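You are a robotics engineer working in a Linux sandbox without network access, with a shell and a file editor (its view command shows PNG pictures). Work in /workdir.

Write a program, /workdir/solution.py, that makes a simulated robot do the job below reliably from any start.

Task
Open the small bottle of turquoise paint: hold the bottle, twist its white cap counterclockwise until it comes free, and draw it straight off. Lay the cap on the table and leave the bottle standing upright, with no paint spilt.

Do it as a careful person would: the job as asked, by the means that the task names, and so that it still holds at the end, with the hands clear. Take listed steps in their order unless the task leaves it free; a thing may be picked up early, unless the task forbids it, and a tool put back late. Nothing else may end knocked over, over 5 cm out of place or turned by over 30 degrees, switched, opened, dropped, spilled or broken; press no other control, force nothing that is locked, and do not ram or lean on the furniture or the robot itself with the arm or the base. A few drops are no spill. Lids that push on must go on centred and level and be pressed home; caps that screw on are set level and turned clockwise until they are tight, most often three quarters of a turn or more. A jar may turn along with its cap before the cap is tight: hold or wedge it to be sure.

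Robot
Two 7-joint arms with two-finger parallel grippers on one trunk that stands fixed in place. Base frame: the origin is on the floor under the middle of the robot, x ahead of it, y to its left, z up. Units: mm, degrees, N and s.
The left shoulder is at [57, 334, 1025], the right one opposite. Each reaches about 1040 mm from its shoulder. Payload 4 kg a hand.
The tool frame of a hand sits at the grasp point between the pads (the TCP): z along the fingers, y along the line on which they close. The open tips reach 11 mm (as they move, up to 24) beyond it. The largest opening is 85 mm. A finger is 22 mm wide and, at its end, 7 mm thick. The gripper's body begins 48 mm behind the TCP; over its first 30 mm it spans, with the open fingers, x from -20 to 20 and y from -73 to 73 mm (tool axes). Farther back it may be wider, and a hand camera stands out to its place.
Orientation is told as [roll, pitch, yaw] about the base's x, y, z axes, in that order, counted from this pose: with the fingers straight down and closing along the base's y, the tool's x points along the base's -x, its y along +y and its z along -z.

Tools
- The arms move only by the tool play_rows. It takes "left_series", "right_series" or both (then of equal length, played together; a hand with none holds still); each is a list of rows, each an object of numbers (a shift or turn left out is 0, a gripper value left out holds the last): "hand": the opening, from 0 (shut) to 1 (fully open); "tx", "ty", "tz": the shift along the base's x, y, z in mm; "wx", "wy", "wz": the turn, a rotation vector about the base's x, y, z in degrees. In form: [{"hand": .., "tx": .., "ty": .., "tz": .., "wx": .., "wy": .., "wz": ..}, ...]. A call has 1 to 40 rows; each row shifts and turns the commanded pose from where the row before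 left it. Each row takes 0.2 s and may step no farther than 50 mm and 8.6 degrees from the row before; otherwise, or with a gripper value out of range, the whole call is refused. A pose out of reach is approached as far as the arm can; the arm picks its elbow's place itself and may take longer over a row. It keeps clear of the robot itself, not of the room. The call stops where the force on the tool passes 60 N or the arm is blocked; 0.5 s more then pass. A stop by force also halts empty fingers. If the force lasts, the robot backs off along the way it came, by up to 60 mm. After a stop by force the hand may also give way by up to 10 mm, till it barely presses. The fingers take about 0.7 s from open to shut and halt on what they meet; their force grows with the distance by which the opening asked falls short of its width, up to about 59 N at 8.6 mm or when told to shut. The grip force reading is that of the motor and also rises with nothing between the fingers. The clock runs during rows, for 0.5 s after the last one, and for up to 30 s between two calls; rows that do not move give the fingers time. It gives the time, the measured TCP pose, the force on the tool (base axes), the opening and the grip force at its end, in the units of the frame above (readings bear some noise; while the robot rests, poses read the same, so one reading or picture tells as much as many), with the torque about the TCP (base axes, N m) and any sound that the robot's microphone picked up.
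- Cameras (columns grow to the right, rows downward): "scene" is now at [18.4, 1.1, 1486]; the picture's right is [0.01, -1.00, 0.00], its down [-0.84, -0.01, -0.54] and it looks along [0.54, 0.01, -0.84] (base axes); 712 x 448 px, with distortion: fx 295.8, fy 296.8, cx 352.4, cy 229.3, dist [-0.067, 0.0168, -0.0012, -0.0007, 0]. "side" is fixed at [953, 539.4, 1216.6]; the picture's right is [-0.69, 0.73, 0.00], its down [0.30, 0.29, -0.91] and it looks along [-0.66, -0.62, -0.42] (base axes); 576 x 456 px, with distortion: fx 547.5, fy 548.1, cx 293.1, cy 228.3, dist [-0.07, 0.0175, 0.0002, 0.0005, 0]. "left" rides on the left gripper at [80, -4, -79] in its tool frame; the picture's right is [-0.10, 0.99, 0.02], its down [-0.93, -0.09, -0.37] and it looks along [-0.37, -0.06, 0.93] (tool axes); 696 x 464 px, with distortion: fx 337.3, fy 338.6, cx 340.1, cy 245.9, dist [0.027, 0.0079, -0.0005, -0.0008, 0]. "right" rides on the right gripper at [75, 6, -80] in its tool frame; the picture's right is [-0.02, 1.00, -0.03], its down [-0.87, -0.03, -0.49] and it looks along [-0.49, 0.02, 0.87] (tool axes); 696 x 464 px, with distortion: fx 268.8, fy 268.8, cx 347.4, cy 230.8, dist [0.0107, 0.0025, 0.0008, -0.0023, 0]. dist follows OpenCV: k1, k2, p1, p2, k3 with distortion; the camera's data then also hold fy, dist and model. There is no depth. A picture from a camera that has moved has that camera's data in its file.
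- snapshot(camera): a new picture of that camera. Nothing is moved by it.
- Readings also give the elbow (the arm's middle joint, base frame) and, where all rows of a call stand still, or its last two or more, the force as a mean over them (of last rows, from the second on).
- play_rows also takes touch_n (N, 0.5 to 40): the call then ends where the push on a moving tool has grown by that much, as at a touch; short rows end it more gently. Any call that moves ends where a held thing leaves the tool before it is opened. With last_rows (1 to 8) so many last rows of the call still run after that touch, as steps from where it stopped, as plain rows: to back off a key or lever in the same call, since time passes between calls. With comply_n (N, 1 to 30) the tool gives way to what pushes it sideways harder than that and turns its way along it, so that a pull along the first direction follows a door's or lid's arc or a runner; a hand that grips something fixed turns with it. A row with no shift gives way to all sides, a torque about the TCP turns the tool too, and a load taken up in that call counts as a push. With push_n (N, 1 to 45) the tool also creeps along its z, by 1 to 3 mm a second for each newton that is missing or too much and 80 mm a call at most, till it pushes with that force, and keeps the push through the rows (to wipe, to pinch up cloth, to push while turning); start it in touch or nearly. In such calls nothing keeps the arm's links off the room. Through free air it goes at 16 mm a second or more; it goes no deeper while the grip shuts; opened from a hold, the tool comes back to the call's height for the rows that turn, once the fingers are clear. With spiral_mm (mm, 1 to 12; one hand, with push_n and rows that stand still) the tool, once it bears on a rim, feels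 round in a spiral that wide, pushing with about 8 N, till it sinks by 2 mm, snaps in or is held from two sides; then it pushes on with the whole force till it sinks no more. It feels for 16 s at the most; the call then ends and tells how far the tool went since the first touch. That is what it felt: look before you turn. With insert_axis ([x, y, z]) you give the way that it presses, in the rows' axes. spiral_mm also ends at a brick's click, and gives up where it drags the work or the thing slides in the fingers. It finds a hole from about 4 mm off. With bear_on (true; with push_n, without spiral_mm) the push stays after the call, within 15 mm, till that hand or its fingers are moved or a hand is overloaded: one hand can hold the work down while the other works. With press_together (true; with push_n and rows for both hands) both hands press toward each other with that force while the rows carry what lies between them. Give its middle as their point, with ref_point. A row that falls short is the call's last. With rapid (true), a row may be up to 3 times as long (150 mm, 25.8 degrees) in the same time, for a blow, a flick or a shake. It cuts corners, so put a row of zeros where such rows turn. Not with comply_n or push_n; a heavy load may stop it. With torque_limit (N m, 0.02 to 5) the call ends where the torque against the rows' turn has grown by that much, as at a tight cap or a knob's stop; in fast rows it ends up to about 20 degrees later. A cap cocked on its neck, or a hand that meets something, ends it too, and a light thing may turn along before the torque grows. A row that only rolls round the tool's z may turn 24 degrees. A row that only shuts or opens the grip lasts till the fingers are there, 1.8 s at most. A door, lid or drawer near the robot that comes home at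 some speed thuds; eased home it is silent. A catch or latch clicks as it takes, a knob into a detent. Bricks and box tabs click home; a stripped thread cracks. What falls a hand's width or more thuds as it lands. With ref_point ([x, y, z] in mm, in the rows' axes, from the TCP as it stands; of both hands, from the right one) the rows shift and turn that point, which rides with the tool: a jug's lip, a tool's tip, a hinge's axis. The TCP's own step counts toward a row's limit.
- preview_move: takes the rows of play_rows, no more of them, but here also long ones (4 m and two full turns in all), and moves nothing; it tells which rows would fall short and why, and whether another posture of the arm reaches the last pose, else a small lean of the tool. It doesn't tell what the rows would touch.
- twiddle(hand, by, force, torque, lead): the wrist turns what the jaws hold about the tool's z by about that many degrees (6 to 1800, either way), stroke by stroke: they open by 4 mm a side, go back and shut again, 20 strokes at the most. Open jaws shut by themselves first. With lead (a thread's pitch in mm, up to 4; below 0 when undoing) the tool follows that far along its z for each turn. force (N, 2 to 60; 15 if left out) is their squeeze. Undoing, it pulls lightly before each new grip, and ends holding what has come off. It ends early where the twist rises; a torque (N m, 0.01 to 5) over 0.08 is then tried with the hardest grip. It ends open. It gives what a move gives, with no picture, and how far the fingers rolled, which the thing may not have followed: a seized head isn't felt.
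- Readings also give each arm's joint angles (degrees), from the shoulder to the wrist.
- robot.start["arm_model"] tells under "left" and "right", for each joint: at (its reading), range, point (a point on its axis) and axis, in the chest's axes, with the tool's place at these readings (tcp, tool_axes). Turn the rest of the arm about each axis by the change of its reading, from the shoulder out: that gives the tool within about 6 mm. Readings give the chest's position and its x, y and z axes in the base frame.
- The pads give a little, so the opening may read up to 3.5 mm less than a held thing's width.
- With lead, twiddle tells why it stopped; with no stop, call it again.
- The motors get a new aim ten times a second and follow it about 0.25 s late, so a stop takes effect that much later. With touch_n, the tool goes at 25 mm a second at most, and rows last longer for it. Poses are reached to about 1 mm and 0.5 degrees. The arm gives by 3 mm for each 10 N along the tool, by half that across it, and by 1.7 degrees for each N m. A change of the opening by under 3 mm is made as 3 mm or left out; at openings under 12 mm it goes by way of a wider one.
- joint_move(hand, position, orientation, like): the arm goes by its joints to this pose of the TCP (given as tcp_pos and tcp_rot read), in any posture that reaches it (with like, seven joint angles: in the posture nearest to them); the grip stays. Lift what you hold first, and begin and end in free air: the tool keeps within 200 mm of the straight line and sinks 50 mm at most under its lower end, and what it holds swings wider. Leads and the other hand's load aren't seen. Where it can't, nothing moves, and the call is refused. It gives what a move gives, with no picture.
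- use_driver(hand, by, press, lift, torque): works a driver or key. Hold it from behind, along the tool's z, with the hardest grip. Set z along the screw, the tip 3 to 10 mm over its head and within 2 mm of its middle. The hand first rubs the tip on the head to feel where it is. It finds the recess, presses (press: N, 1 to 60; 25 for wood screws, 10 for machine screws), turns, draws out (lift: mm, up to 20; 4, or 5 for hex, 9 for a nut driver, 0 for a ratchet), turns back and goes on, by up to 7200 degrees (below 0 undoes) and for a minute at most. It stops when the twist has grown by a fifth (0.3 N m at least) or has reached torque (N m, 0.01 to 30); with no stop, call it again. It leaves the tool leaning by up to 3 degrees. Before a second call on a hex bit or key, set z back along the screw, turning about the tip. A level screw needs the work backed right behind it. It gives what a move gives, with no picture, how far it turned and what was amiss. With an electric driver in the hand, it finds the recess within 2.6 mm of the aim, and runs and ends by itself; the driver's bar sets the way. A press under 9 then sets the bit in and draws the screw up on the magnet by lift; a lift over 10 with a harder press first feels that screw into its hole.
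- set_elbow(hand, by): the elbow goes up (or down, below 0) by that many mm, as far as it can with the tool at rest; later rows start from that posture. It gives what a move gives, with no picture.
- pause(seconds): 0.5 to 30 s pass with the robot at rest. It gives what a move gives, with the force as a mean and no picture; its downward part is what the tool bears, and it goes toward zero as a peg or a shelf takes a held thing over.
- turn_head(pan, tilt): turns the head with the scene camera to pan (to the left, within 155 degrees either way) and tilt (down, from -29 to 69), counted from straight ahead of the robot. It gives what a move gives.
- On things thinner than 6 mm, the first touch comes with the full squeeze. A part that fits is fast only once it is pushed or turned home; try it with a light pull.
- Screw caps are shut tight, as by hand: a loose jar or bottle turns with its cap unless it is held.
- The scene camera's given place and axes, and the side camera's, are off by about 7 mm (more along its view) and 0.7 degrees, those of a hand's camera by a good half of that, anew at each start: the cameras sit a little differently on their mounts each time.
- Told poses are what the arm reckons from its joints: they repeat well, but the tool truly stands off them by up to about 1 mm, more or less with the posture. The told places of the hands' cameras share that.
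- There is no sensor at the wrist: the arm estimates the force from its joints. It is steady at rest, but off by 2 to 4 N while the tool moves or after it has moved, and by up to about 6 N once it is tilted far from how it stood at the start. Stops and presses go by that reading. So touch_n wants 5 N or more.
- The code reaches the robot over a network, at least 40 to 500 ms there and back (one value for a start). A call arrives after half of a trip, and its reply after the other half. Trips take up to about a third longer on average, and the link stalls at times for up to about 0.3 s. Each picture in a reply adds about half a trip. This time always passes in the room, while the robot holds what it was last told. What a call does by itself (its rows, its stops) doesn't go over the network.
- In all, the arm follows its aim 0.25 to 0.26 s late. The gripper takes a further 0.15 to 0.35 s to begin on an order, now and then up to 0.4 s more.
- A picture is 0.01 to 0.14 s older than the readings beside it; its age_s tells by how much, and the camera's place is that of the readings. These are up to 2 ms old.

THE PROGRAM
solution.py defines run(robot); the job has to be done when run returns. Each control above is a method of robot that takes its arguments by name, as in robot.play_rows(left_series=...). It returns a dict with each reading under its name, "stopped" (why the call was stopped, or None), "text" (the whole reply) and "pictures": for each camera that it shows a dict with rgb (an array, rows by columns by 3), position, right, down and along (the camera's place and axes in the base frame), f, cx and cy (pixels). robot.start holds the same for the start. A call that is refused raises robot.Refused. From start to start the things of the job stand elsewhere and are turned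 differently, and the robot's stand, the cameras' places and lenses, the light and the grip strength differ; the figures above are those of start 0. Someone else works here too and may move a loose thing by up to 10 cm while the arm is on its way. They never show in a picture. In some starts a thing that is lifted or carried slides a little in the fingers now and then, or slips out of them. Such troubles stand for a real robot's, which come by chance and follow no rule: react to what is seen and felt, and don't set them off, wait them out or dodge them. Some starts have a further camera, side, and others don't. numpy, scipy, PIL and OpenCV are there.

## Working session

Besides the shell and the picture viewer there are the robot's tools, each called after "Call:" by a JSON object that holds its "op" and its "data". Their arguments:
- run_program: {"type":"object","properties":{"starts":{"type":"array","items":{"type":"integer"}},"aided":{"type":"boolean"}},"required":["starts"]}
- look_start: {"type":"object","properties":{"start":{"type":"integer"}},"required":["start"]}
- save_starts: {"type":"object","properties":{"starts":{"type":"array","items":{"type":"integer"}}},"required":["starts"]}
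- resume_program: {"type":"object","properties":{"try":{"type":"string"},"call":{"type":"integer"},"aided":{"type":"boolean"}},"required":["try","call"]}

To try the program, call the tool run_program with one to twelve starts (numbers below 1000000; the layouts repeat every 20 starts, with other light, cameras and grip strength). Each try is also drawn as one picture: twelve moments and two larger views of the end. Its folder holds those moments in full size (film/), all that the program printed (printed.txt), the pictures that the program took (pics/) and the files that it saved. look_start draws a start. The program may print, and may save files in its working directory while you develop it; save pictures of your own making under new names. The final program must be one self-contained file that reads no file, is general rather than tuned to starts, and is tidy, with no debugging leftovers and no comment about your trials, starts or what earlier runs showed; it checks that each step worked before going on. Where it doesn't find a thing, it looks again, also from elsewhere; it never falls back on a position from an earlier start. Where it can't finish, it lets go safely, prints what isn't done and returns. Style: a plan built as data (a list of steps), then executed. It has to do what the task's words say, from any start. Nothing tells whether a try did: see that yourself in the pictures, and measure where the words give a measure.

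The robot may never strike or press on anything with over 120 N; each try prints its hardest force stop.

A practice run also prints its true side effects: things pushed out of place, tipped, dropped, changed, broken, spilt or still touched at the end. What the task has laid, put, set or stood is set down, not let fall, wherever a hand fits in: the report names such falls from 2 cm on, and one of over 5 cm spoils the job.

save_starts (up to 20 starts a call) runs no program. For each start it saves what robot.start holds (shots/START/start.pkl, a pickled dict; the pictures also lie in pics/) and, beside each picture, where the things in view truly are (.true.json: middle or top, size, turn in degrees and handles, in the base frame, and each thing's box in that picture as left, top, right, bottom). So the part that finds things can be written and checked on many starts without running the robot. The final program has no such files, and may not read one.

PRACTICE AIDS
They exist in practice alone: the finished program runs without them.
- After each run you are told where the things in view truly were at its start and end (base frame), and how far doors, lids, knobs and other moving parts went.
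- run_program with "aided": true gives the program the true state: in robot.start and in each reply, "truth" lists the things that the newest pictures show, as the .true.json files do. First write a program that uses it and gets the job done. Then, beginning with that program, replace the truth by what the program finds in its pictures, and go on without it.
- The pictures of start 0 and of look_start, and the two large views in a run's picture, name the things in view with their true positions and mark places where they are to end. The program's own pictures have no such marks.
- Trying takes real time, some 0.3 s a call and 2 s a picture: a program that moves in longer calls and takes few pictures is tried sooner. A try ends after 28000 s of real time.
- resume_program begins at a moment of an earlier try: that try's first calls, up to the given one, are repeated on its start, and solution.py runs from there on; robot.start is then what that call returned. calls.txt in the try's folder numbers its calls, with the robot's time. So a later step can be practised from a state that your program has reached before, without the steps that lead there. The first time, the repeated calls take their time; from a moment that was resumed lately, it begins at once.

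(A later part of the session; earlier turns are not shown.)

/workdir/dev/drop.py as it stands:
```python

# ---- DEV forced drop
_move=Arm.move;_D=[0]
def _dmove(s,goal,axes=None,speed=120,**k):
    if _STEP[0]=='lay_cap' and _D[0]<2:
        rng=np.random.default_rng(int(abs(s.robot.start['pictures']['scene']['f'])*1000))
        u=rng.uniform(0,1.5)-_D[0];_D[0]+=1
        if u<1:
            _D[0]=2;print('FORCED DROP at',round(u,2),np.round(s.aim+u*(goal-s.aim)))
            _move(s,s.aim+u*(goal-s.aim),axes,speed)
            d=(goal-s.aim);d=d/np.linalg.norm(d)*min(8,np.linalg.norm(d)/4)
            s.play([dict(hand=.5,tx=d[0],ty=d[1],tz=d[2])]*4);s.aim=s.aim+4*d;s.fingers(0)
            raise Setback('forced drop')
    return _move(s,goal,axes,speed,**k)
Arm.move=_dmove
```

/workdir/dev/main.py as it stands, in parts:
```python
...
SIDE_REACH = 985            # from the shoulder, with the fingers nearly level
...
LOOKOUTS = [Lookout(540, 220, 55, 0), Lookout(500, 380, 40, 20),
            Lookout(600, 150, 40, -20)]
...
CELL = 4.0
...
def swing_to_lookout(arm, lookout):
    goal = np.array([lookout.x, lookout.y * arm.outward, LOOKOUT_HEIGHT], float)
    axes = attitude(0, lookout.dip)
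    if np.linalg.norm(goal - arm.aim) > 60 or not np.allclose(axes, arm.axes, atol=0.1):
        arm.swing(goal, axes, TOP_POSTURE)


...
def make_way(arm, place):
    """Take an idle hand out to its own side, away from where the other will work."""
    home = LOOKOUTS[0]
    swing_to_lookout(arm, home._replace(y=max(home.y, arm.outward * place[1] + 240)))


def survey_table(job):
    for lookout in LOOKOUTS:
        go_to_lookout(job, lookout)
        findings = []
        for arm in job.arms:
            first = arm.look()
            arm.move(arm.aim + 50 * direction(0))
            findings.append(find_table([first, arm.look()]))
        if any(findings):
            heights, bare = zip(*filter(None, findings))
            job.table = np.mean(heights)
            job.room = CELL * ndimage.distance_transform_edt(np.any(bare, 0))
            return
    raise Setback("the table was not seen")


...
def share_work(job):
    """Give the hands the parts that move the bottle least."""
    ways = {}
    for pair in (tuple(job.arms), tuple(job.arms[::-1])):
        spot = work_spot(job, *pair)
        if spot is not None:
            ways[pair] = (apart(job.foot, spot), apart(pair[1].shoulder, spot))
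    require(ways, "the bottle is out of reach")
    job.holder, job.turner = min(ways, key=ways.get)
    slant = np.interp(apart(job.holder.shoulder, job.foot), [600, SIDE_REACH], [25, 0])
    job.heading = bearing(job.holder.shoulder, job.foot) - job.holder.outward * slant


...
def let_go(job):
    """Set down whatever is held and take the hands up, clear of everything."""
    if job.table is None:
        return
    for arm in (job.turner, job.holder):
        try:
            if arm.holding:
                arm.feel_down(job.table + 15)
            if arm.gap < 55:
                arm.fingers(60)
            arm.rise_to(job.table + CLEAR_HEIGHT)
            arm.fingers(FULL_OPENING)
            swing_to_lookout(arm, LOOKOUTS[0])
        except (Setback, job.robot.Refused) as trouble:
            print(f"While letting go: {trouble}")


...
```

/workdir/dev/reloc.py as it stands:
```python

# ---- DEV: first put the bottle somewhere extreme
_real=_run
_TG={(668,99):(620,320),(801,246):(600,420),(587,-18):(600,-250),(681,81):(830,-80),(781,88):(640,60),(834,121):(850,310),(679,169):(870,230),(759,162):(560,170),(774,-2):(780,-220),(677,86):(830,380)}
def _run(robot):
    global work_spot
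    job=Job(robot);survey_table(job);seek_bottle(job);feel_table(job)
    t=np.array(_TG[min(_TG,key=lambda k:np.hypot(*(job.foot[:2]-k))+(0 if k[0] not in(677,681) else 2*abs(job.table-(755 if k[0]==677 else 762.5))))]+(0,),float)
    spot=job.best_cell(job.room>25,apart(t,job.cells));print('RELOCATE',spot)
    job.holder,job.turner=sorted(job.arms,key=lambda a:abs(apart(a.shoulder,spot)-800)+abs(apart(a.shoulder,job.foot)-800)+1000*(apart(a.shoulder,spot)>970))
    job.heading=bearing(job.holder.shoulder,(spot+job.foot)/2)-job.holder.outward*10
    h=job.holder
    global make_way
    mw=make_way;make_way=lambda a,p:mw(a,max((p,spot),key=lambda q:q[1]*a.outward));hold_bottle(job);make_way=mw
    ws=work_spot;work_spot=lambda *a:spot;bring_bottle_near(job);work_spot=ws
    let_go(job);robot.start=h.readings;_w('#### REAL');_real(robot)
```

Call:
{"op": "run_program", "data": {"starts": [120,121,122,123,124,125,126,127,128,129], "aided": true}}

```text
start 120: the program ran to its end; ended at 258 s after 140 calls; force stops 0; side effects: none; picture: runs/014_start120/film.png
truly, at the start (base frame, mm): turquoise paint bottle middle [668.0, 99.0, 812.0], turned 176.0 degrees; turquoise paint bottle cap middle [668.0, 99.0, 856.0], turned 176.0 degrees
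truly, at the end (base frame, mm): turquoise paint bottle middle [619.0, 324.0, 812.0], turned 179.0 degrees; turquoise paint bottle cap middle [733.0, 279.0, 772.0], turned 139.0 degrees; white mixing cup middle [900.0, 367.0, 781.0], turned -91.0 degrees; black timer case middle [985.0, 219.0, 810.0], turned -126.0 degrees; turntable plate middle [905.0, 535.0, 807.0], turned to 0.0 degrees (shut 0.0, open 360.0); upturned cap of gold paint middle [1033.0, 292.0, 774.0], turned -110.0 degrees; turntable stand middle [905.0, 535.0, 782.0], turned -59.0 degrees; small blue brush middle [1006.0, 91.0, 768.0], turned 127.0 degrees; gold paint bottle middle [1054.0, 427.0, 813.0], turned -100.0 degrees; cream rosette middle [873.0, -37.0, 767.0], turned -107.0 degrees; empty uncapped paint bottle middle [1112.0, 372.0, 813.0], turned -66.0 degrees
truly, parts that move: turntable plate turns from 0 (shut) to 360 (open) degrees: 0 at the start, 0 to 0 on the way, 0 at the end
RELOCATE [620.  320.  765.5]
While letting go: it found no way there; nothing moved
Could not survey the table: it found no way there; nothing moved
Could not survey the table: it found no way there; nothing moved
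Could not survey the table: it found no way there; nothing moved
Could not survey the table: it found no way there; nothing moved
Done: the bottle stands open and its cap lies on the table.

start 121: the program ran to its end; ended at 294 s after 134 calls; force stops 0; side effects: none; picture: runs/014_start121/film.png
truly, at the start (base frame, mm): turquoise paint bottle middle [801.0, 246.0, 803.0], turned 122.0 degrees; turquoise paint bottle cap middle [801.0, 246.0, 847.0], turned 122.0 degrees
truly, at the end (base frame, mm): turquoise paint bottle middle [631.0, 434.0, 803.0], turned 127.0 degrees; turquoise paint bottle cap middle [616.0, 629.0, 762.0], turned 87.0 degrees; turntable plate middle [897.0, 642.0, 797.0], turned to -0.0 degrees (shut 0.0, open 360.0); turntable stand middle [897.0, 642.0, 772.0], turned -141.0 degrees; wooden stir stick middle [835.0, 874.0, 756.0], turned -82.0 degrees; small blue brush middle [897.0, 154.0, 759.0], turned 102.0 degrees; stubby yellow brush middle [885.0, 876.0, 761.0], turned -92.0 degrees; white mixing cup middle [970.0, 506.0, 771.0], turned -84.0 degrees; black timer case middle [953.0, 294.0, 802.0], turned -126.0 degrees; fine black brush middle [929.0, 879.0, 758.0], turned -88.0 degrees; cream rosette middle [854.0, 24.0, 758.0], turned -37.0 degrees; blue mixing cup middle [1034.0, 679.0, 771.0], turned -72.0 degrees
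truly, parts that move: turntable plate turns from 0 (shut) to 360 (open) degrees: -0 at the start, -0 to -0 on the way, -0 at the end
RELOCATE [624.  432.  755.1]
Done: the bottle stands open and its cap lies on the table.

start 122: the program ran to its end; ended at 277 s after 145 calls; force stops 0; side effects: none; picture: runs/014_start122/film.png
truly, at the start (base frame, mm): turquoise paint bottle middle [587.0, -18.0, 805.0], turned 47.0 degrees; turquoise paint bottle cap middle [587.0, -18.0, 849.0], turned 47.0 degrees; glue gun cord middle [902.0, -364.0, 765.0]
truly, at the end (base frame, mm): turquoise paint bottle middle [603.0, -253.0, 805.0], turned 48.0 degrees; turquoise paint bottle cap middle [717.0, -259.0, 764.0], turned 9.0 degrees; glue gun cord middle [902.0, -364.0, 765.0]; cream rosette middle [900.0, -119.0, 760.0], turned -49.0 degrees; powdered wood tag middle [1001.0, -261.0, 759.0], turned -84.0 degrees; square-cornered wood block middle [1016.0, -135.0, 763.0], turned 0.0 degrees; glue gun switch middle [1070.0, -363.0, 788.0], slid to 0.0 (shut 0.0, open 7.0); small blue brush middle [953.0, 15.0, 761.0], turned 49.0 degrees; glue gun trigger middle [1104.0, -319.0, 771.0], slid to -0.0 (shut 0.0, open 12.0); green glue gun middle [1096.0, -318.0, 771.0], turned -178.0 degrees
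truly, parts that move: glue gun switch slides from 0 (shut) to 7 (open) mm: 0 at the start, 0 to 0 on the way, 0 at the end; glue gun trigger slides from 0 (shut) to 12 (open) mm: -0 at the start, -0 to -0 on the way, -0 at the end
RELOCATE [ 600. -252.  758.]
While letting go: it found no way there; nothing moved
Could not survey the table: the right hand fell short
Done: the bottle stands open and its cap lies on the table.

start 123: the program ran to its end; ended at 257 s after 142 calls; force stops 0; side effects: none; picture: runs/014_start123/film.png
truly, at the start (base frame, mm): turquoise paint bottle middle [681.0, 81.0, 810.0], turned 53.0 degrees; turquoise paint bottle cap middle [681.0, 81.0, 854.0], turned 53.0 degrees
truly, at the end (base frame, mm): turquoise paint bottle middle [685.0, -129.0, 810.0], turned 46.0 degrees; turquoise paint bottle cap middle [714.0, -239.0, 770.0], turned 9.0 degrees; glue gun cord middle [933.0, -355.0, 770.0]; cream rosette middle [941.0, -52.0, 766.0], turned -97.0 degrees; small blue brush middle [922.0, 19.0, 767.0], turned 36.0 degrees; powdered wood tag middle [1049.0, -242.0, 764.0], turned -86.0 degrees; square-cornered wood block middle [1068.0, -117.0, 769.0], turned -2.0 degrees
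truly, parts that move: turntable plate turns from 0 (shut) to 360 (open) degrees: 0 at the start, 0 to 0 on the way, 0 at the end; glue gun trigger slides from 0 (shut) to 12 (open) mm: -0 at the start, -0 to -0 on the way, -0 at the end; glue gun switch slides from 0 (shut) to 7 (open) mm: 0 at the start, 0 to 0 on the way, 0 at the end
RELOCATE [828.  -80.  762.8]
Done: the bottle stands open and its cap lies on the table.

start 124: the program ran to its end; ended at 267 s after 133 calls; force stops 0; side effects: none; picture: runs/014_start124/film.png
truly, at the start (base frame, mm): turquoise paint bottle middle [781.0, 88.0, 803.0], turned 23.0 degrees; turquoise paint bottle cap middle [781.0, 88.0, 847.0], turned 23.0 degrees
truly, at the end (base frame, mm): turquoise paint bottle middle [638.0, 65.0, 803.0], turned 27.0 degrees; turquoise paint bottle cap middle [698.0, 163.0, 763.0], turned -11.0 degrees; small blue brush middle [900.0, -9.0, 759.0], turned 114.0 degrees; cream rosette middle [846.0, -126.0, 758.0], turned -65.0 degrees; black timer case middle [995.0, 184.0, 798.0], turned -132.0 degrees; upturned cap of gold paint middle [991.0, 297.0, 765.0], turned -42.0 degrees; white mixing cup middle [992.0, 371.0, 772.0], turned -113.0 degrees; turntable plate middle [980.0, 491.0, 798.0], turned to 0.0 degrees (shut 0.0, open 360.0)
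truly, parts that move: turntable plate turns from 0 (shut) to 360 (open) degrees: 0 at the start, 0 to 0 on the way, 0 at the end
RELOCATE [640.   60.  755.9]
Done: the bottle stands open and its cap lies on the table.

start 125: the program ran to its end; ended at 312 s after 144 calls; force stops 0; side effects: none; picture: runs/014_start125/film.png
truly, at the start (base frame, mm): turquoise paint bottle middle [834.0, 121.0, 804.0], turned -124.0 degrees; turquoise paint bottle cap middle [834.0, 121.0, 848.0], turned -124.0 degrees; cream rosette middle [889.0, -41.0, 759.0], turned -74.0 degrees
truly, at the end (base frame, mm): turquoise paint bottle middle [646.0, -42.0, 804.0], turned -118.0 degrees; turquoise paint bottle cap middle [710.0, -138.0, 764.0], turned -154.0 degrees; cream rosette middle [889.0, -41.0, 759.0], turned -74.0 degrees; glue gun cord middle [944.0, -288.0, 764.0]; powdered wood tag middle [1061.0, -165.0, 758.0], turned -83.0 degrees; small blue brush middle [928.0, 156.0, 760.0], turned 110.0 degrees; square-cornered wood block middle [1075.0, -39.0, 762.0], turned 1.0 degrees
truly, parts that move: turntable plate turns from 0 (shut) to 360 (open) degrees: 0 at the start, 0 to 0 on the way, 0 at the end; glue gun switch slides from 0 (shut) to 7 (open) mm: -0 at the start, -0 to -0 on the way, -0 at the end
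RELOCATE [848.  308.  756.3]
Done: the bottle stands open and its cap lies on the table.

start 126: the program crashed; ended at 56 s after 23 calls; force stops 0; side effects: none; picture: runs/014_start126/film.png
truly, at the start (base frame, mm): turquoise paint bottle middle [679.0, 170.0, 804.0], turned 3.0 degrees; turquoise paint bottle cap middle [679.0, 170.0, 848.0], turned 3.0 degrees
truly, at the end (base frame, mm): turquoise paint bottle middle [679.0, 170.0, 804.0], turned 3.0 degrees; turquoise paint bottle cap middle [679.0, 170.0, 848.0], turned 3.0 degrees; cream rosette middle [917.0, -183.0, 760.0], turned -86.0 degrees; white mixing cup middle [974.0, 306.0, 773.0], turned -119.0 degrees
truly, parts that move: turntable plate turns from 0 (shut) to 360 (open) degrees: 0 at the start, 0 to 0 on the way, 0 at the end
RELOCATE [868.  228.  756.7]
Traceback (most recent call last):
  File "solution.py", line 827, in run
    try: _run(_Spy(robot))
         ~~~~^^^^^^^^^^^^^
  File "solution.py", line 843, in _run
    mw=make_way;make_way=lambda a,p:mw(a,max((p,spot),key=lambda q:q[1]*a.outward));hold_bottle(job);make_way=mw
                                                                                    ~~~~~~~~~~~^^^^^
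  File "solution.py", line 540, in hold_bottle
    go(hold_point(job, back, up), attitude(job.heading, HOLD_DIP))
    ~~^^^^^^^^^^^^^^^^^^^^^^^^^^^^^^^^^^^^^^^^^^^^^^^^^^^^^^^^^^^^
  File "solution.py", line 344, in move
    require(arrived, self.readings["stopped"] or f"the {self.name} hand fell short")
    ~~~~~~~^^^^^^^^^^^^^^^^^^^^^^^^^^^^^^^^^^^^^^^^^^^^^^^^^^^^^^^^^^^^^^^^^^^^^^^^^
  File "solution.py", line 64, in require
    raise Setback(trouble)
<run_path>.Setback: the left hand fell short

start 127: the program ran to its end; ended at 310 s after 144 calls; force stops 0; side effects: none; picture: runs/014_start127/film.png
truly, at the start (base frame, mm): turquoise paint bottle middle [677.0, 86.0, 803.0], turned 97.0 degrees; turquoise paint bottle cap middle [677.0, 86.0, 847.0], turned 97.0 degrees
truly, at the end (base frame, mm): turquoise paint bottle middle [615.0, 28.0, 803.0], turned 93.0 degrees; turquoise paint bottle cap middle [682.0, -63.0, 762.0], turned 53.0 degrees; cream rosette middle [886.0, -65.0, 758.0], turned -122.0 degrees; small blue brush middle [947.0, 47.0, 759.0], turned 18.0 degrees; glue gun cord middle [895.0, -309.0, 763.0]; square-cornered wood block middle [1033.0, -70.0, 761.0], turned -1.0 degrees; powdered wood tag middle [1015.0, -196.0, 757.0], turned -85.0 degrees; black timer case middle [962.0, 248.0, 801.0], turned -128.0 degrees
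truly, parts that move: turntable plate turns from 0 (shut) to 360 (open) degrees: 0 at the start, 0 to 0 on the way, 0 at the end
RELOCATE [812.  376.  754.9]
Done: the bottle stands open and its cap lies on the table.

start 128: the program ran to its end; ended at 299 s after 137 calls; force stops 0; side effects: none; picture: runs/014_start128/film.png
truly, at the start (base frame, mm): turquoise paint bottle middle [759.0, 162.0, 813.0], turned 141.0 degrees; turquoise paint bottle cap middle [759.0, 162.0, 857.0], turned 141.0 degrees
truly, at the end (base frame, mm): turquoise paint bottle middle [583.0, 166.0, 813.0], turned 156.0 degrees; turquoise paint bottle cap middle [653.0, 251.0, 772.0], turned 114.0 degrees; black timer case middle [958.0, 257.0, 810.0], turned -125.0 degrees; small blue brush middle [890.0, 39.0, 769.0], turned 45.0 degrees; white mixing cup middle [919.0, 475.0, 782.0], turned -111.0 degrees; cream rosette middle [944.0, 7.0, 768.0], turned -106.0 degrees; upturned cap of gold paint middle [1035.0, 380.0, 775.0], turned -71.0 degrees
truly, parts that move: turntable plate turns from 0 (shut) to 360 (open) degrees: 0 at the start, 0 to 0 on the way, 0 at the end
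RELOCATE [584.  156.  765.1]
Done: the bottle stands open and its cap lies on the table.

start 129: the program ran to its end; ended at 308 s after 143 calls; force stops 0; side effects: none; picture: runs/014_start129/film.png
truly, at the start (base frame, mm): turquoise paint bottle middle [774.0, -2.0, 805.0], turned 55.0 degrees; turquoise paint bottle cap middle [774.0, -2.0, 849.0], turned 55.0 degrees
truly, at the end (base frame, mm): turquoise paint bottle middle [710.0, -230.0, 805.0], turned 46.0 degrees; turquoise paint bottle cap middle [738.0, -340.0, 764.0], turned 7.0 degrees; cream rosette middle [872.0, -177.0, 760.0], turned -91.0 degrees; glue gun cord middle [925.0, -481.0, 765.0]; powdered wood tag middle [1022.0, -401.0, 759.0], turned -92.0 degrees; small blue brush middle [959.0, -152.0, 761.0], turned 90.0 degrees; square-cornered wood block middle [1056.0, -278.0, 763.0], turned -8.0 degrees; glue gun switch middle [1075.0, -511.0, 788.0], slid to 0.0 (shut 0.0, open 7.0); glue gun trigger middle [1115.0, -473.0, 771.0], slid to -0.0 (shut 0.0, open 12.0); green glue gun middle [1108.0, -471.0, 771.0], turned 174.0 degrees; black timer case middle [1027.0, 47.0, 804.0], turned -136.0 degrees
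truly, parts that move: glue gun switch slides from 0 (shut) to 7 (open) mm: 0 at the start, 0 to 0 on the way, 0 at the end; glue gun trigger slides from 0 (shut) to 12 (open) mm: -0 at the start, -0 to -0 on the way, -0 at the end
RELOCATE [ 780.  -220.   756.9]
Done: the bottle stands open and its cap lies on the table.
```

```bash
cd /workdir && tail -6 runs/014_start126/trace.txt | cut -c1-420; grep -B8 "#### REAL" runs/014_start120/trace.txt | cut -c1-150; grep -A6 "== hold" runs/013_start3002/trace.txt | cut -c1-170; python3 - <<'E'
import pickle,glob
f=sorted(glob.glob('shots/*/start.pkl'))[0];s=pickle.load(open(f,'rb'));m=s['arm_model']['left'];print(m.keys() if hasattr(m,'keys') else m);print([j['range'] for j in m['joints']])
E
```

```text
== hold_bottle
21 joint l [0, 0, 0, 0] 51.0 [568.8, 208.1, 984.3] oz 1049.8 F [-0.8, -2.6, 0.6] Tz 0.41 gap 84.9 0.1 [-14, 24, -25, 141, 10, -46, 8]  
22 snap left [([679.0, 170.0, 804.0], 3.0, 0), ([679.0, 170.0, 848.0], 3.0, 0)]
      find_bottle [0.76, [676.3, 169.2, 756.7]]
23 play_ l [-5, 4, -140, 0] 56.1 [568.3, 209.8, 914.5] oz 1049.9 F [-2.3, -0.6, -0.9] Tz 0.3 gap 84.9 0.1 [-42, 93, -85, 145, -13, -82, 92]  
   -> table 756.7 foot [676.3, 169.2, 756.7] cap None heading -20.8
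   -> table 765.5 foot [619.6, 321.6, 765.5] cap None heading 52.6
43 play_ l [0, 0, 0, 0] 85.6 [540.2, 560.2, 1050.1] oz 813.8 F [1.4, -0.4, 1.1] Tz -0.09 gap 85.2 0.1 [-45, 13, -10, 102, -28, 40, 54]  
44 joint l [0, 0, 0, 0] 90.7 [540.0, 219.5, 1049.6] oz 813.8 F [-0.3, 1.9, 0.3] Tz -0.19 gap 85.2 0.0 [36, 5, 17, 111, 18, 31, -32]  
45 play_ r [0, 0, -33, 0] 92.6 [618.1, 319.8, 813.6] oz 1049.7 F [-1.1, -1.6, -0.2] Tz 0.2 gap 32.7 61.4 [31, 78, -31, 78, 8, -46, 27] stopped in row 
46 play_ r [0, -1, -33, 0] 94.6 [618.1, 319.7, 813.6] oz 1049.7 F [-1.0, -1.4, 0.1] Tz 0.16 gap 32.7 61.8 [31, 78, -31, 78, 9, -46, 27] stopped in row
47 play_ r [0, 0, 0, 0] 96.4 [618.1, 319.7, 813.6] oz 1049.7 F [-0.9, -1.4, -1.0] Tz 0.15 gap 60.3 0.0 [31, 78, -31, 78, 9, -46, 27]  
48 play_ r [0, 0, 157, 0] 99.0 [617.4, 319.1, 970.1] oz 1049.7 F [0.1, 0.4, -0.9] Tz 0.09 gap 60.3 0.1 [31, 60, -31, 83, -2, -35, 28]  
49 play_ r [0, 0, 0, 0] 100.8 [617.3, 319.3, 970.4] oz 1049.7 F [0.4, 0.3, -0.6] Tz 0.13 gap 85.2 0.0 [31, 60, -31, 83, -1, -35, 28]  
#### REAL
== hold_bottle
21 joint l [0, 0, 0, 0] 49.8 [522.2, 85.0, 985.4] oz 1049.8 F [2.4, 0.4, 1.0] Tz -0.13 gap 85.1 0.1 [-33, 35, -48, 130, 54, -30, -3]  
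22 snap left []
      find_bottle [0.82, [588.6, -17.8, 757.0]]
23 play_ l [-1, -3, -140, 0] 51.9 [520.5, 81.3, 844.4] oz 1049.9 F [1.6, 2.1, 0.8] Tz 0.08 gap 85.1 0.0 [-24, 71, -30, 131, 53, -62, 32]  
24 snap left []
      find_bottle [1.0, [590.2, -18.9, 757.0]]
dict_keys(['at', 'range', 'point', 'axis', 'slides', 'tcp', 'tool_axes'])Traceback (most recent call last):
  File "<stdin>", line 2, in <module>
KeyError: 'joints'
```

```bash
cd /workdir && python3 - <<'E'
s=open('dev/main.py').read()
def rep(a,b,n=1):
    global s
    assert s.count(a)==n,(a,s.count(a))
    s=s.replace(a,b)
rep('[600, SIDE_REACH], [25, 0])','[500, SIDE_REACH], [32, 0])')
rep('''    for arm in (job.turner, job.holder):
        try:''','''    for arm, other in ((job.turner, job.holder), (job.holder, job.turner)):
        try:''')
rep('''            swing_to_lookout(arm, LOOKOUTS[0])
''','''            make_way(arm, other.aim)
''')
rep('''            job.room = CELL * ndimage.distance_transform_edt(np.any(bare, 0))
''','''            framed = np.pad(np.any(bare, 0), 1)
            job.room = CELL * ndimage.distance_transform_edt(framed)[1:-1, 1:-1]
''')
open('dev/main.py','w').write(s)
E
cat dev/main.py dev/trace.py dev/reloc.py dev/drop.py > solution.py; sed -n '/^# -* steps/,$p' dev/main.py
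```

```text
# --------------------------------------------------------------------- steps

def swing_to_lookout(arm, lookout):
    goal = np.array([lookout.x, lookout.y * arm.outward, LOOKOUT_HEIGHT], float)
    axes = attitude(0, lookout.dip)
    if np.linalg.norm(goal - arm.aim) > 60 or not np.allclose(axes, arm.axes, atol=0.1):
        arm.swing(goal, axes, TOP_POSTURE)


def go_to_lookout(job, lookout):
    for arm in sorted(job.arms, key=lambda arm: arm.outward * arm.aim[1]):
        swing_to_lookout(arm, lookout)


def make_way(arm, place):
    """Take an idle hand out to its own side, away from where the other will work."""
    home = LOOKOUTS[0]
    swing_to_lookout(arm, home._replace(y=max(home.y, arm.outward * place[1] + 240)))


def survey_table(job):
    for lookout in LOOKOUTS:
        go_to_lookout(job, lookout)
        findings = []
        for arm in job.arms:
            first = arm.look()
            arm.move(arm.aim + 50 * direction(0))
            findings.append(find_table([first, arm.look()]))
        if any(findings):
            heights, bare = zip(*filter(None, findings))
            job.table = np.mean(heights)
            framed = np.pad(np.any(bare, 0), 1)
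            job.room = CELL * ndimage.distance_transform_edt(framed)[1:-1, 1:-1]
            return
    raise Setback("the table was not seen")


def search(job, sight):
    """Try a way of looking from one lookout after another; tell whether it succeeded."""
    for lookout in LOOKOUTS:
        go_to_lookout(job, lookout)
        job.robot.turn_head(pan=lookout.pan, tilt=45)
        if sight(job):
            return True
    return False


def sight_bottle(job):
    """Note where the bottle stands and whether it is capped; tell whether it is seen."""
    best = 0
    for view in job.views():
        seen = find_bottle(view, job.cells)
        if seen:
            neck = bare_neck(view, seen.place)
            trust = seen.score / np.linalg.norm(view["position"] - seen.place)
            if np.isfinite(neck) and trust > best:
                best, job.foot, job.capped = trust, seen.place, neck < 0.5
    return best > 0


def seek_bottle(job):
    require(search(job, sight_bottle), "no upright turquoise bottle was seen")


def feel_table(job):
    """Measure the table's height with the fingertips, well away from the bottle."""
    arm = min(job.arms, key=lambda arm: apart(arm.shoulder, job.foot))
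    allowed = ((job.room > 35) & (apart(job.foot, job.cells) > 200)
               & (apart(arm.shoulder, job.cells) < TOP_REACH))
    spot = job.best_cell(allowed, apart(arm.aim, job.cells))
    require(spot is not None, "no bare table is within reach")
    lookout = arm.aim, arm.axes
    arm.fingers(0)
    arm.move(spot + HOVER_HEIGHT * UP, attitude(0, 90))
    arm.move(spot + (SHUT_TIP_LENGTH + 30) * UP)
    met = arm.feel_down(job.table + SHUT_TIP_LENGTH - 35)
    arm.rise_to(job.table + HOVER_HEIGHT)
    arm.move(*lookout)
    arm.fingers(FULL_OPENING)
    require(met is not None, "the table was not felt where it was seen")
    job.table, job.table_felt = met - SHUT_TIP_LENGTH, True
    job.foot = at_height(job.foot, job.table)


def work_spot(job, holder, turner):
    """The nearest place for the bottle that suits both hands, or None."""
    if apart(holder.shoulder, job.foot) > SIDE_REACH:
        return None
    if apart(turner.shoulder, job.foot) < TOP_REACH - 5:
        return job.foot
    allowed = ((job.room > 45) & (apart(turner.shoulder, job.cells) < TOP_REACH - 20)
               & (apart(holder.shoulder, job.cells) < SIDE_REACH - 50))
    return job.best_cell(allowed, apart(job.foot, job.cells))


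def share_work(job):
    """Give the hands the parts that move the bottle least."""
    ways = {}
    for pair in (tuple(job.arms), tuple(job.arms[::-1])):
        spot = work_spot(job, *pair)
        if spot is not None:
            ways[pair] = (apart(job.foot, spot), apart(pair[1].shoulder, spot))
    require(ways, "the bottle is out of reach")
    job.holder, job.turner = min(ways, key=ways.get)
    slant = np.interp(apart(job.holder.shoulder, job.foot), [500, SIDE_REACH], [32, 0])
    job.heading = bearing(job.holder.shoulder, job.foot) - job.holder.outward * slant


def confirm_bottle(job, arm, within):
    """See with a hand's camera that the bottle stands where it is thought to."""
    seen = find_bottle(arm.look(), patch(job.foot, within, 3))
    require(seen and apart(job.foot, seen.place) < within,
            "the bottle does not stand where it did")
    job.foot = seen.place


def hold_point(job, back, up):
    return job.foot + (HOLD_HEIGHT + up) * UP - back * direction(job.heading)


def close_on_bottle(job):
    job.holder.fingers(50)
    job.holder.fingers(0)
    require(27 < job.holder.gap < 40, "the bottle is not between the fingers")


def hold_bottle(job):
    holder = job.holder
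    make_way(job.turner, job.foot)
    holder.swing(hold_point(job, 120, 180), attitude(job.heading, 25), SIDE_POSTURE)
    confirm_bottle(job, holder, 50)
    for back, up in APPROACH:
        go = holder.move if up else holder.ease
        go(hold_point(job, back, up), attitude(job.heading, HOLD_DIP))
        confirm_bottle(job, holder, 15 if up else 10)
    close_on_bottle(job)


def stand_bottle(job):
    met = job.holder.feel_down(job.table + HOLD_HEIGHT - 20)
    require(met is not None, "the table was not felt under the bottle")


def bring_bottle_near(job):
    holder = job.holder
    spot = work_spot(job, holder, job.turner)
    require(spot is not None, "there is no room for the bottle within reach")
    holder.move(holder.aim + 12 * UP, speed=20)
    holder.move(holder.aim + spot - job.foot, speed=40)
    job.foot = spot
    require(holder.holding, "the bottle slipped from the fingers")
    stand_bottle(job)
    holder.fingers(60)
    confirm_bottle(job, holder, 20)
    holder.ease(hold_point(job, *APPROACH[-1]))
    close_on_bottle(job)


def centre_over_cap(job):
    """Sight the cap with the wrist turned two ways, which cancels the camera's offset."""
    turner, near = job.turner, job.foot + BOTTLE_HEIGHT * UP
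    turner.fingers(FULL_OPENING)
    turner.move(near + 100 * UP, turner.from_above(near, job.heading + STROKE / 2, MOST_LEAN))
    equations, sightings = [], []
    for turn in (STROKE / 2 + 20, -STROKE / 2):
        turner.move(near + 50 * UP, attitude(job.heading + turn, 90))
        seen = find_cap_top(turner.look(), patch(near, 25, 0.5))
        require(seen is not None, "the cap was not seen on the bottle")
        equations.append(np.hstack([np.eye(2), turner.axes[:2, :2]]))
        sightings.append(seen[:2])
    middle = np.linalg.solve(np.vstack(equations), np.concatenate(sightings))
    job.cap = at_height(middle, near[2])
    require(apart(near, job.cap) < 18, "the two hands' cameras disagree on the cap")


def straddle_cap(job):
    """Feel the cap's top, then lower the open fingers on both sides of it."""
    turner = job.turner
    turner.fingers(0)
    turner.move(job.cap + (SHUT_TIP_LENGTH + 12) * UP, speed=40)
    met = turner.feel_down(job.cap[2] + SHUT_TIP_LENGTH - 15)
    require(met is not None, "the cap's top was not felt")
    job.cap = at_height(job.cap, met - SHUT_TIP_LENGTH)
    turner.move(job.cap + (SHUT_TIP_LENGTH + 8) * UP, speed=40)
    turner.fingers(44)
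    turner.ease(job.cap + CAP_GRIP_HEIGHT * UP)


def draw_cap(job):
    """Pull lightly, straight up; tell whether the cap has come off.

    Only a free cap lets the hands part: one on its thread lifts the holder along.
    """
    turner, seat = job.turner, job.turner.aim
    seated = turner.height - job.holder.height
    for lift, pull in ((TRIAL_PULL, TOUCH), (DRAW_OFF, BUMP)):
        turner.try_move(seat + lift * UP, speed=6, touch_n=pull)
        require(turner.holding, "the cap slipped from the fingers")
        parted = turner.height - job.holder.height - seated
        if parted < lift - TRIAL_PULL / 2:
            turner.try_move(turner.aim - parted * UP, speed=6, touch_n=BUMP)
            return False
    return True


def unscrew_cap(job):
    """Turn the cap counterclockwise, stroke by stroke, until it can be drawn off."""
    holder, turner = job.holder, job.turner
    standing = holder.height
    begin, end = (attitude(job.heading + turn, 90) for turn in (-STROKE / 2, STROKE / 2))
    for stroke in range(1, MOST_STROKES + 1):
        risen = THREAD_PITCH * min(stroke * STROKE / 360, 1)
        grip = job.cap + (CAP_GRIP_HEIGHT + risen) * UP
        turner.fingers(0)
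        require(turner.holding and holder.holding, "the grip on cap or bottle was lost")
        turner.move(grip, end, torque_limit=3)
        if draw_cap(job):
            job.capped = False
            return
        turner.fingers(44)
        if holder.height > standing + 1.5:
            stand_bottle(job)
        turner.move(grip, begin)
    raise Setback("the cap does not come free")


def sight_cap(job):
    """Note where two cameras agree that the cap lies; tell whether they do."""
    places = job.cells + CAP_HEIGHT * UP
    scores = np.median([ndimage.maximum_filter(lying_cap_scores(view, places), 9)
                        for view in job.views()], axis=0)
    wood = ndimage.binary_fill_holes(job.room > 3 * CELL)
    job.cap = find_lying_cap(places[wood], scores[wood])
    return job.cap is not None


def confirm_cap(job):
    """See with the turner's camera that the cap lies where it is thought to."""
    places = patch(job.cap, 40, 1)
    job.cap = find_lying_cap(places, lying_cap_scores(job.turner.look(), places))
    require(job.cap is not None, "the cap does not lie where it should")


def hover_over_cap(job):
    """Go above the lying cap, with the hand's narrow side toward the bottle."""
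    turner, reach = job.turner, apart(job.turner.shoulder, job.cap)
    require(reach < LEANING_REACH, "the cap lies out of reach")
    lean = np.interp(reach, [TOP_REACH, LEANING_REACH], [0, MOST_LEAN])
    heading = (bearing(job.foot, job.cap) + 90) % 180 - 90
    turner.move(at_height(job.cap, job.table + HOVER_HEIGHT),
                turner.from_above(job.cap, heading, lean))


def pick_up_cap(job):
    require(search(job, sight_cap), "the cap was not seen on the table")
    job.turner, job.holder = sorted(job.arms, key=lambda arm: apart(arm.shoulder, job.cap))
    turner = job.turner
    make_way(job.holder, job.cap)
    for _ in range(2):
        hover_over_cap(job)
        confirm_cap(job)
        if apart(job.foot, job.cap) < 100:
            confirm_bottle(job, turner, 40)
    require(apart(job.foot, job.cap) > 45, "the cap lies too close to the open bottle")
    turner.fingers(55)
    turner.ease(job.cap + (CAP_GRIP_HEIGHT + 2) * UP)
    turner.fingers(0)
    turner.rise_to(job.table + HOVER_HEIGHT)
    require(turner.holding, "the cap is not between the fingers")


def lay_cap(job):
    turner, cells = job.turner, job.cells
    distance = apart(job.foot, cells)
    allowed = (job.room > 35) & (distance > 115) & (apart(turner.shoulder, cells) < TOP_REACH)
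    if job.holder.holding:
        allowed &= (cells - job.foot) @ direction(job.heading) > 0.2 * distance
    spot = job.best_cell(allowed, apart(turner.aim, cells) - 2 * np.minimum(job.room, 90))
    require(spot is not None, "there is no room for the cap on the table")
    job.cap = spot + CAP_HEIGHT * UP
    resting = job.cap[2] + CAP_GRIP_HEIGHT
    turner.move(at_height(spot, turner.aim[2]), speed=70)
    turner.move(at_height(spot, resting + 18), speed=70)
    met = turner.feel_down(resting - 15)
    require(turner.holding, "the cap slipped from the fingers")
    require(met is not None, "the table was not felt under the cap")
    turner.fingers(55)
    turner.rise_to(job.table + HOVER_HEIGHT)
    confirm_cap(job)
    job.cap_laid = True


def release_bottle(job):
    holder = job.holder
    stand_bottle(job)
    holder.fingers(FULL_OPENING)
    holder.ease(holder.aim - 50 * direction(job.heading))
    holder.move(hold_point(job, *APPROACH[0]), speed=80)


def check_result(job):
    require(sight_bottle(job), "the bottle was not seen standing")
    require(not job.capped, "the bottle does not look open")


def let_go(job):
    """Set down whatever is held and take the hands up, clear of everything."""
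    if job.table is None:
        return
    for arm, other in ((job.turner, job.holder), (job.holder, job.turner)):
        try:
            if arm.holding:
                arm.feel_down(job.table + 15)
            if arm.gap < 55:
                arm.fingers(60)
            arm.rise_to(job.table + CLEAR_HEIGHT)
            arm.fingers(FULL_OPENING)
            make_way(arm, other.aim)
        except (Setback, job.robot.Refused) as trouble:
            print(f"While letting go: {trouble}")


# ---------------------------------------------------------------------- plan

def always(job):
    return True


def table_unknown(job):
    return not job.table_felt


def still_capped(job):
    return job.capped


def too_far(job):
    return job.capped and apart(job.turner.shoulder, job.foot) > TOP_REACH


def cap_fallen(job):
    return not (job.turner.holding or job.cap_laid)


Step = namedtuple("Step", "name action needed")
PLAN = [
    Step("survey the table", survey_table, table_unknown),
    Step("find the bottle", seek_bottle, always),
    Step("feel the table's height", feel_table, still_capped),
    Step("choose the hands' parts", share_work, still_capped),
    Step("take hold of the bottle", hold_bottle, still_capped),
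    Step("bring the bottle within reach", bring_bottle_near, too_far),
    Step("centre the hand over the cap", centre_over_cap, still_capped),
    Step("set the fingers around the cap", straddle_cap, still_capped),
    Step("unscrew the cap and draw it off", unscrew_cap, still_capped),
    Step("pick up the fallen cap", pick_up_cap, cap_fallen),
    Step("lay the cap on the table", lay_cap, lambda job: job.turner.holding),
    Step("let go of the bottle", release_bottle, lambda job: job.holder.holding),
    Step("see that the bottle stands open", check_result, always),
]
MOST_ROUNDS = 6


def run(robot):
    """Work through the plan; after a setback let go, and take up what is still needed."""
    job = Job(robot)
    for _ in range(MOST_ROUNDS):
        for step in PLAN:
            try:
                if step.needed(job):
                    step.action(job)
            except (Setback, robot.Refused) as trouble:
                print(f"Could not {step.name}: {trouble}")
                let_go(job)
                break
        else:
            print("Done: the bottle stands open and its cap lies on the table.")
            return
    parts = [("taking the cap off", job.capped),
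             ("laying the cap on the table", not job.cap_laid),
             ("making sure that the bottle stands upright", True)]
    print("Not done: " + "; ".join(part for part, undone in parts if undone))
```

Call:
{"op": "run_program", "data": {"starts": [140,141,142,144,148,149], "aided": true}}

```text
start 140: the program crashed; ended at 255 s after 118 calls; force stops 0; side effects: paint turquoise is still touched; paint turquoise/cap is still touched; picture: runs/015_start140/film.png
truly, at the start (base frame, mm): turquoise paint bottle middle [668.0, 99.0, 812.0], turned 176.0 degrees; turquoise paint bottle cap middle [668.0, 99.0, 856.0], turned 176.0 degrees
truly, at the end (base frame, mm): turquoise paint bottle middle [618.0, 319.0, 812.0], turned 177.0 degrees; turquoise paint bottle cap middle [618.0, 319.0, 883.0], turned 136.0 degrees; white mixing cup middle [900.0, 367.0, 781.0], turned -91.0 degrees; turntable plate middle [905.0, 535.0, 807.0], turned to 0.0 degrees (shut 0.0, open 360.0); turntable stand middle [905.0, 535.0, 782.0], turned -59.0 degrees; black timer case middle [985.0, 219.0, 810.0], turned -126.0 degrees; upturned cap of gold paint middle [1033.0, 292.0, 774.0], turned -110.0 degrees; cream rosette middle [873.0, -37.0, 767.0], turned -107.0 degrees; small blue brush middle [1006.0, 91.0, 768.0], turned 127.0 degrees; gold paint bottle middle [1054.0, 427.0, 813.0], turned -100.0 degrees; gold paint bottle cap middle [1054.0, 427.0, 857.0], turned -100.0 degrees
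truly, parts that move: turntable plate turns from 0 (shut) to 360 (open) degrees: 0 at the start, 0 to 0 on the way, 0 at the end
RELOCATE [620. 320. 765.]
Traceback (most recent call last):
  File "solution.py", line 828, in run
    try: _run(_Spy(robot))
         ~~~~^^^^^^^^^^^^^
  File "solution.py", line 846, in _run
    let_go(job);robot.start=h.readings;_w('#### REAL');_real(robot)
                                                       ~~~~~^^^^^^^
  File "solution.py", line 778, in run
    step.action(job)
    ~~~~~~~~~~~^^^^^
  File "solution.py", line 689, in lay_cap
    turner.move(at_height(spot, turner.aim[2]), speed=70)
    ~~~~~~~~~~~^^^^^^^^^^^^^^^^^^^^^^^^^^^^^^^^^^^^^^^^^^
  File "solution.py", line 852, in _dmove
    rng=np.random.default_rng(int(abs(s.robot.start['pictures']['scene']['f'])*1000))
                                      ~~~~~~~~~~~~~~~~~~~~~~~~~^^^^^^^^^
KeyError: 'scene'

start 141: the program crashed; ended at 262 s after 120 calls; force stops 0; side effects: paint turquoise is still touched; paint turquoise/cap is still touched; picture: runs/015_start141/film.png
truly, at the start (base frame, mm): turquoise paint bottle middle [801.0, 246.0, 803.0], turned 122.0 degrees; cream rosette middle [854.0, 24.0, 758.0], turned -37.0 degrees
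truly, at the end (base frame, mm): turquoise paint bottle middle [603.0, 426.0, 803.0], turned 129.0 degrees; turquoise paint bottle cap middle [605.0, 424.0, 873.0], turned 88.0 degrees; turntable plate middle [897.0, 642.0, 797.0], turned to -0.0 degrees (shut 0.0, open 360.0); turntable stand middle [897.0, 642.0, 772.0], turned -141.0 degrees; black timer case middle [953.0, 294.0, 802.0], turned -126.0 degrees; white mixing cup middle [970.0, 506.0, 771.0], turned -84.0 degrees; small blue brush middle [897.0, 154.0, 759.0], turned 102.0 degrees; upturned cap of gold paint middle [1025.0, 394.0, 764.0], turned -94.0 degrees; gold paint bottle cap middle [1046.0, 456.0, 847.0], turned -68.0 degrees
truly, parts that move: turntable plate turns from 0 (shut) to 360 (open) degrees: -0 at the start, -0 to -0 on the way, -0 at the end
RELOCATE [600.  420.  755.5]
Traceback (most recent call last):
  File "solution.py", line 828, in run
    try: _run(_Spy(robot))
         ~~~~^^^^^^^^^^^^^
  File "solution.py", line 846, in _run
    let_go(job);robot.start=h.readings;_w('#### REAL');_real(robot)
                                                       ~~~~~^^^^^^^
  File "solution.py", line 778, in run
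    step.action(job)
    ~~~~~~~~~~~^^^^^
  File "solution.py", line 689, in lay_cap
    turner.move(at_height(spot, turner.aim[2]), speed=70)
    ~~~~~~~~~~~^^^^^^^^^^^^^^^^^^^^^^^^^^^^^^^^^^^^^^^^^^
  File "solution.py", line 852, in _dmove
    rng=np.random.default_rng(int(abs(s.robot.start['pictures']['scene']['f'])*1000))
                                      ~~~~~~~~~~~~~~~~~~~~~~~~~^^^^^^^^^
KeyError: 'scene'

start 142: the program crashed; ended at 229 s after 122 calls; force stops 0; side effects: paint turquoise is still touched; paint turquoise/cap is still touched; picture: runs/015_start142/film.png
truly, at the start (base frame, mm): turquoise paint bottle middle [587.0, -18.0, 805.0], turned 47.0 degrees; turquoise paint bottle cap middle [587.0, -18.0, 849.0], turned 47.0 degrees
truly, at the end (base frame, mm): turquoise paint bottle middle [602.0, -253.0, 805.0], turned 49.0 degrees; turquoise paint bottle cap middle [602.0, -252.0, 875.0], turned 9.0 degrees; glue gun cord middle [902.0, -364.0, 765.0]; cream rosette middle [900.0, -119.0, 760.0], turned -49.0 degrees; powdered wood tag middle [1001.0, -261.0, 759.0], turned -84.0 degrees; square-cornered wood block middle [1016.0, -135.0, 763.0], turned 0.0 degrees
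RELOCATE [ 600.  -252.   757.5]
Traceback (most recent call last):
  File "solution.py", line 828, in run
    try: _run(_Spy(robot))
         ~~~~^^^^^^^^^^^^^
  File "solution.py", line 846, in _run
    let_go(job);robot.start=h.readings;_w('#### REAL');_real(robot)
                                                       ~~~~~^^^^^^^
  File "solution.py", line 778, in run
    step.action(job)
    ~~~~~~~~~~~^^^^^
  File "solution.py", line 689, in lay_cap
    turner.move(at_height(spot, turner.aim[2]), speed=70)
    ~~~~~~~~~~~^^^^^^^^^^^^^^^^^^^^^^^^^^^^^^^^^^^^^^^^^^
  File "solution.py", line 852, in _dmove
    rng=np.random.default_rng(int(abs(s.robot.start['pictures']['scene']['f'])*1000))
                                      ~~~~~~~~~~~~~~~~~~~~~~~~~^^^^^^^^^
KeyError: 'scene'

start 144: the program crashed; ended at 236 s after 122 calls; force stops 0; side effects: paint turquoise is still touched; paint turquoise/cap is still touched; picture: runs/015_start144/film.png
truly, at the start (base frame, mm): turquoise paint bottle middle [781.0, 88.0, 803.0], turned 23.0 degrees; turquoise paint bottle cap middle [781.0, 88.0, 847.0], turned 23.0 degrees
truly, at the end (base frame, mm): turquoise paint bottle middle [640.0, 70.0, 803.0], turned 29.0 degrees; turquoise paint bottle cap middle [640.0, 68.0, 874.0], turned -12.0 degrees; small blue brush middle [900.0, -9.0, 759.0], turned 114.0 degrees; cream rosette middle [846.0, -126.0, 758.0], turned -65.0 degrees; black timer case middle [995.0, 184.0, 798.0], turned -132.0 degrees; upturned cap of gold paint middle [991.0, 297.0, 765.0], turned -42.0 degrees
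truly, parts that move: turntable plate turns from 0 (shut) to 360 (open) degrees: 0 at the start, 0 to 0 on the way, 0 at the end
RELOCATE [640.   60.  755.2]
Traceback (most recent call last):
  File "solution.py", line 828, in run
    try: _run(_Spy(robot))
         ~~~~^^^^^^^^^^^^^
  File "solution.py", line 846, in _run
    let_go(job);robot.start=h.readings;_w('#### REAL');_real(robot)
                                                       ~~~~~^^^^^^^
  File "solution.py", line 778, in run
    step.action(job)
    ~~~~~~~~~~~^^^^^
  File "solution.py", line 689, in lay_cap
    turner.move(at_height(spot, turner.aim[2]), speed=70)
    ~~~~~~~~~~~^^^^^^^^^^^^^^^^^^^^^^^^^^^^^^^^^^^^^^^^^^
  File "solution.py", line 852, in _dmove
    rng=np.random.default_rng(int(abs(s.robot.start['pictures']['scene']['f'])*1000))
                                      ~~~~~~~~~~~~~~~~~~~~~~~~~^^^^^^^^^
KeyError: 'scene'

start 148: the program crashed; ended at 277 s after 122 calls; force stops 0; side effects: paint turquoise is still touched; paint turquoise/cap is still touched; picture: runs/015_start148/film.png
truly, at the start (base frame, mm): turquoise paint bottle middle [759.0, 162.0, 813.0], turned 141.0 degrees; turquoise paint bottle cap middle [759.0, 162.0, 857.0], turned 141.0 degrees; white mixing cup middle [919.0, 475.0, 782.0], turned -111.0 degrees; turntable plate middle [906.0, 621.0, 808.0], turned to 0.0 degrees (shut 0.0, open 360.0); turntable stand middle [906.0, 621.0, 782.0], turned -104.0 degrees
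truly, at the end (base frame, mm): turquoise paint bottle middle [577.0, 174.0, 813.0], turned 145.0 degrees; turquoise paint bottle cap middle [577.0, 173.0, 883.0], turned 104.0 degrees; small blue brush middle [890.0, 39.0, 769.0], turned 45.0 degrees; black timer case middle [958.0, 257.0, 810.0], turned -125.0 degrees; cream rosette middle [944.0, 7.0, 768.0], turned -106.0 degrees
truly, parts that move: turntable plate turns from 0 (shut) to 360 (open) degrees: 0 at the start, 0 to 0 on the way, 0 at the end
RELOCATE [584.  168.  765.4]
Traceback (most recent call last):
  File "solution.py", line 828, in run
    try: _run(_Spy(robot))
         ~~~~^^^^^^^^^^^^^
  File "solution.py", line 846, in _run
    let_go(job);robot.start=h.readings;_w('#### REAL');_real(robot)
                                                       ~~~~~^^^^^^^
  File "solution.py", line 778, in run
    step.action(job)
    ~~~~~~~~~~~^^^^^
  File "solution.py", line 689, in lay_cap
    turner.move(at_height(spot, turner.aim[2]), speed=70)
    ~~~~~~~~~~~^^^^^^^^^^^^^^^^^^^^^^^^^^^^^^^^^^^^^^^^^^
  File "solution.py", line 852, in _dmove
    rng=np.random.default_rng(int(abs(s.robot.start['pictures']['scene']['f'])*1000))
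                                      ~~~~~~~~~~~~~~~~~~~~~~~~~^^^^^^^^^
KeyError: 'scene'

start 149: the program crashed; ended at 240 s after 126 calls; force stops 0; side effects: paint turquoise is still touched; paint turquoise/cap is still touched; picture: runs/015_start149/film.png
truly, at the start (base frame, mm): turquoise paint bottle middle [774.0, -2.0, 805.0], turned 55.0 degrees; turquoise paint bottle cap middle [774.0, -2.0, 849.0], turned 55.0 degrees
truly, at the end (base frame, mm): turquoise paint bottle middle [714.0, -232.0, 805.0], turned 60.0 degrees; turquoise paint bottle cap middle [714.0, -230.0, 877.0], turned 23.0 degrees; cream rosette middle [872.0, -177.0, 760.0], turned -91.0 degrees; small blue brush middle [959.0, -152.0, 761.0], turned 90.0 degrees; glue gun cord middle [925.0, -481.0, 765.0]; square-cornered wood block middle [1056.0, -278.0, 763.0], turned -8.0 degrees; powdered wood tag middle [1022.0, -401.0, 759.0], turned -92.0 degrees; black timer case middle [1027.0, 47.0, 804.0], turned -136.0 degrees
truly, parts that move: glue gun switch slides from 0 (shut) to 7 (open) mm: 0 at the start, 0 to 0 on the way, 0 at the end; glue gun trigger slides from 0 (shut) to 12 (open) mm: -0 at the start, -0 to -0 on the way, -0 at the end
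RELOCATE [ 780.  -220.   757.1]
Traceback (most recent call last):
  File "solution.py", line 828, in run
    try: _run(_Spy(robot))
         ~~~~^^^^^^^^^^^^^
  File "solution.py", line 846, in _run
    let_go(job);robot.start=h.readings;_w('#### REAL');_real(robot)
                                                       ~~~~~^^^^^^^
  File "solution.py", line 778, in run
    step.action(job)
    ~~~~~~~~~~~^^^^^
  File "solution.py", line 689, in lay_cap
    turner.move(at_height(spot, turner.aim[2]), speed=70)
    ~~~~~~~~~~~^^^^^^^^^^^^^^^^^^^^^^^^^^^^^^^^^^^^^^^^^^
  File "solution.py", line 852, in _dmove
    rng=np.random.default_rng(int(abs(s.robot.start['pictures']['scene']['f'])*1000))
                                      ~~~~~~~~~~~~~~~~~~~~~~~~~^^^^^^^^^
KeyError: 'scene'
```

```bash
cd /workdir && sed -i "s/s.robot.start\['pictures'\]\['scene'\]/s.robot.r.start['pictures']['scene']/" dev/drop.py && cat dev/main.py dev/trace.py dev/reloc.py dev/drop.py > solution.py
```

```text
(no output)
```

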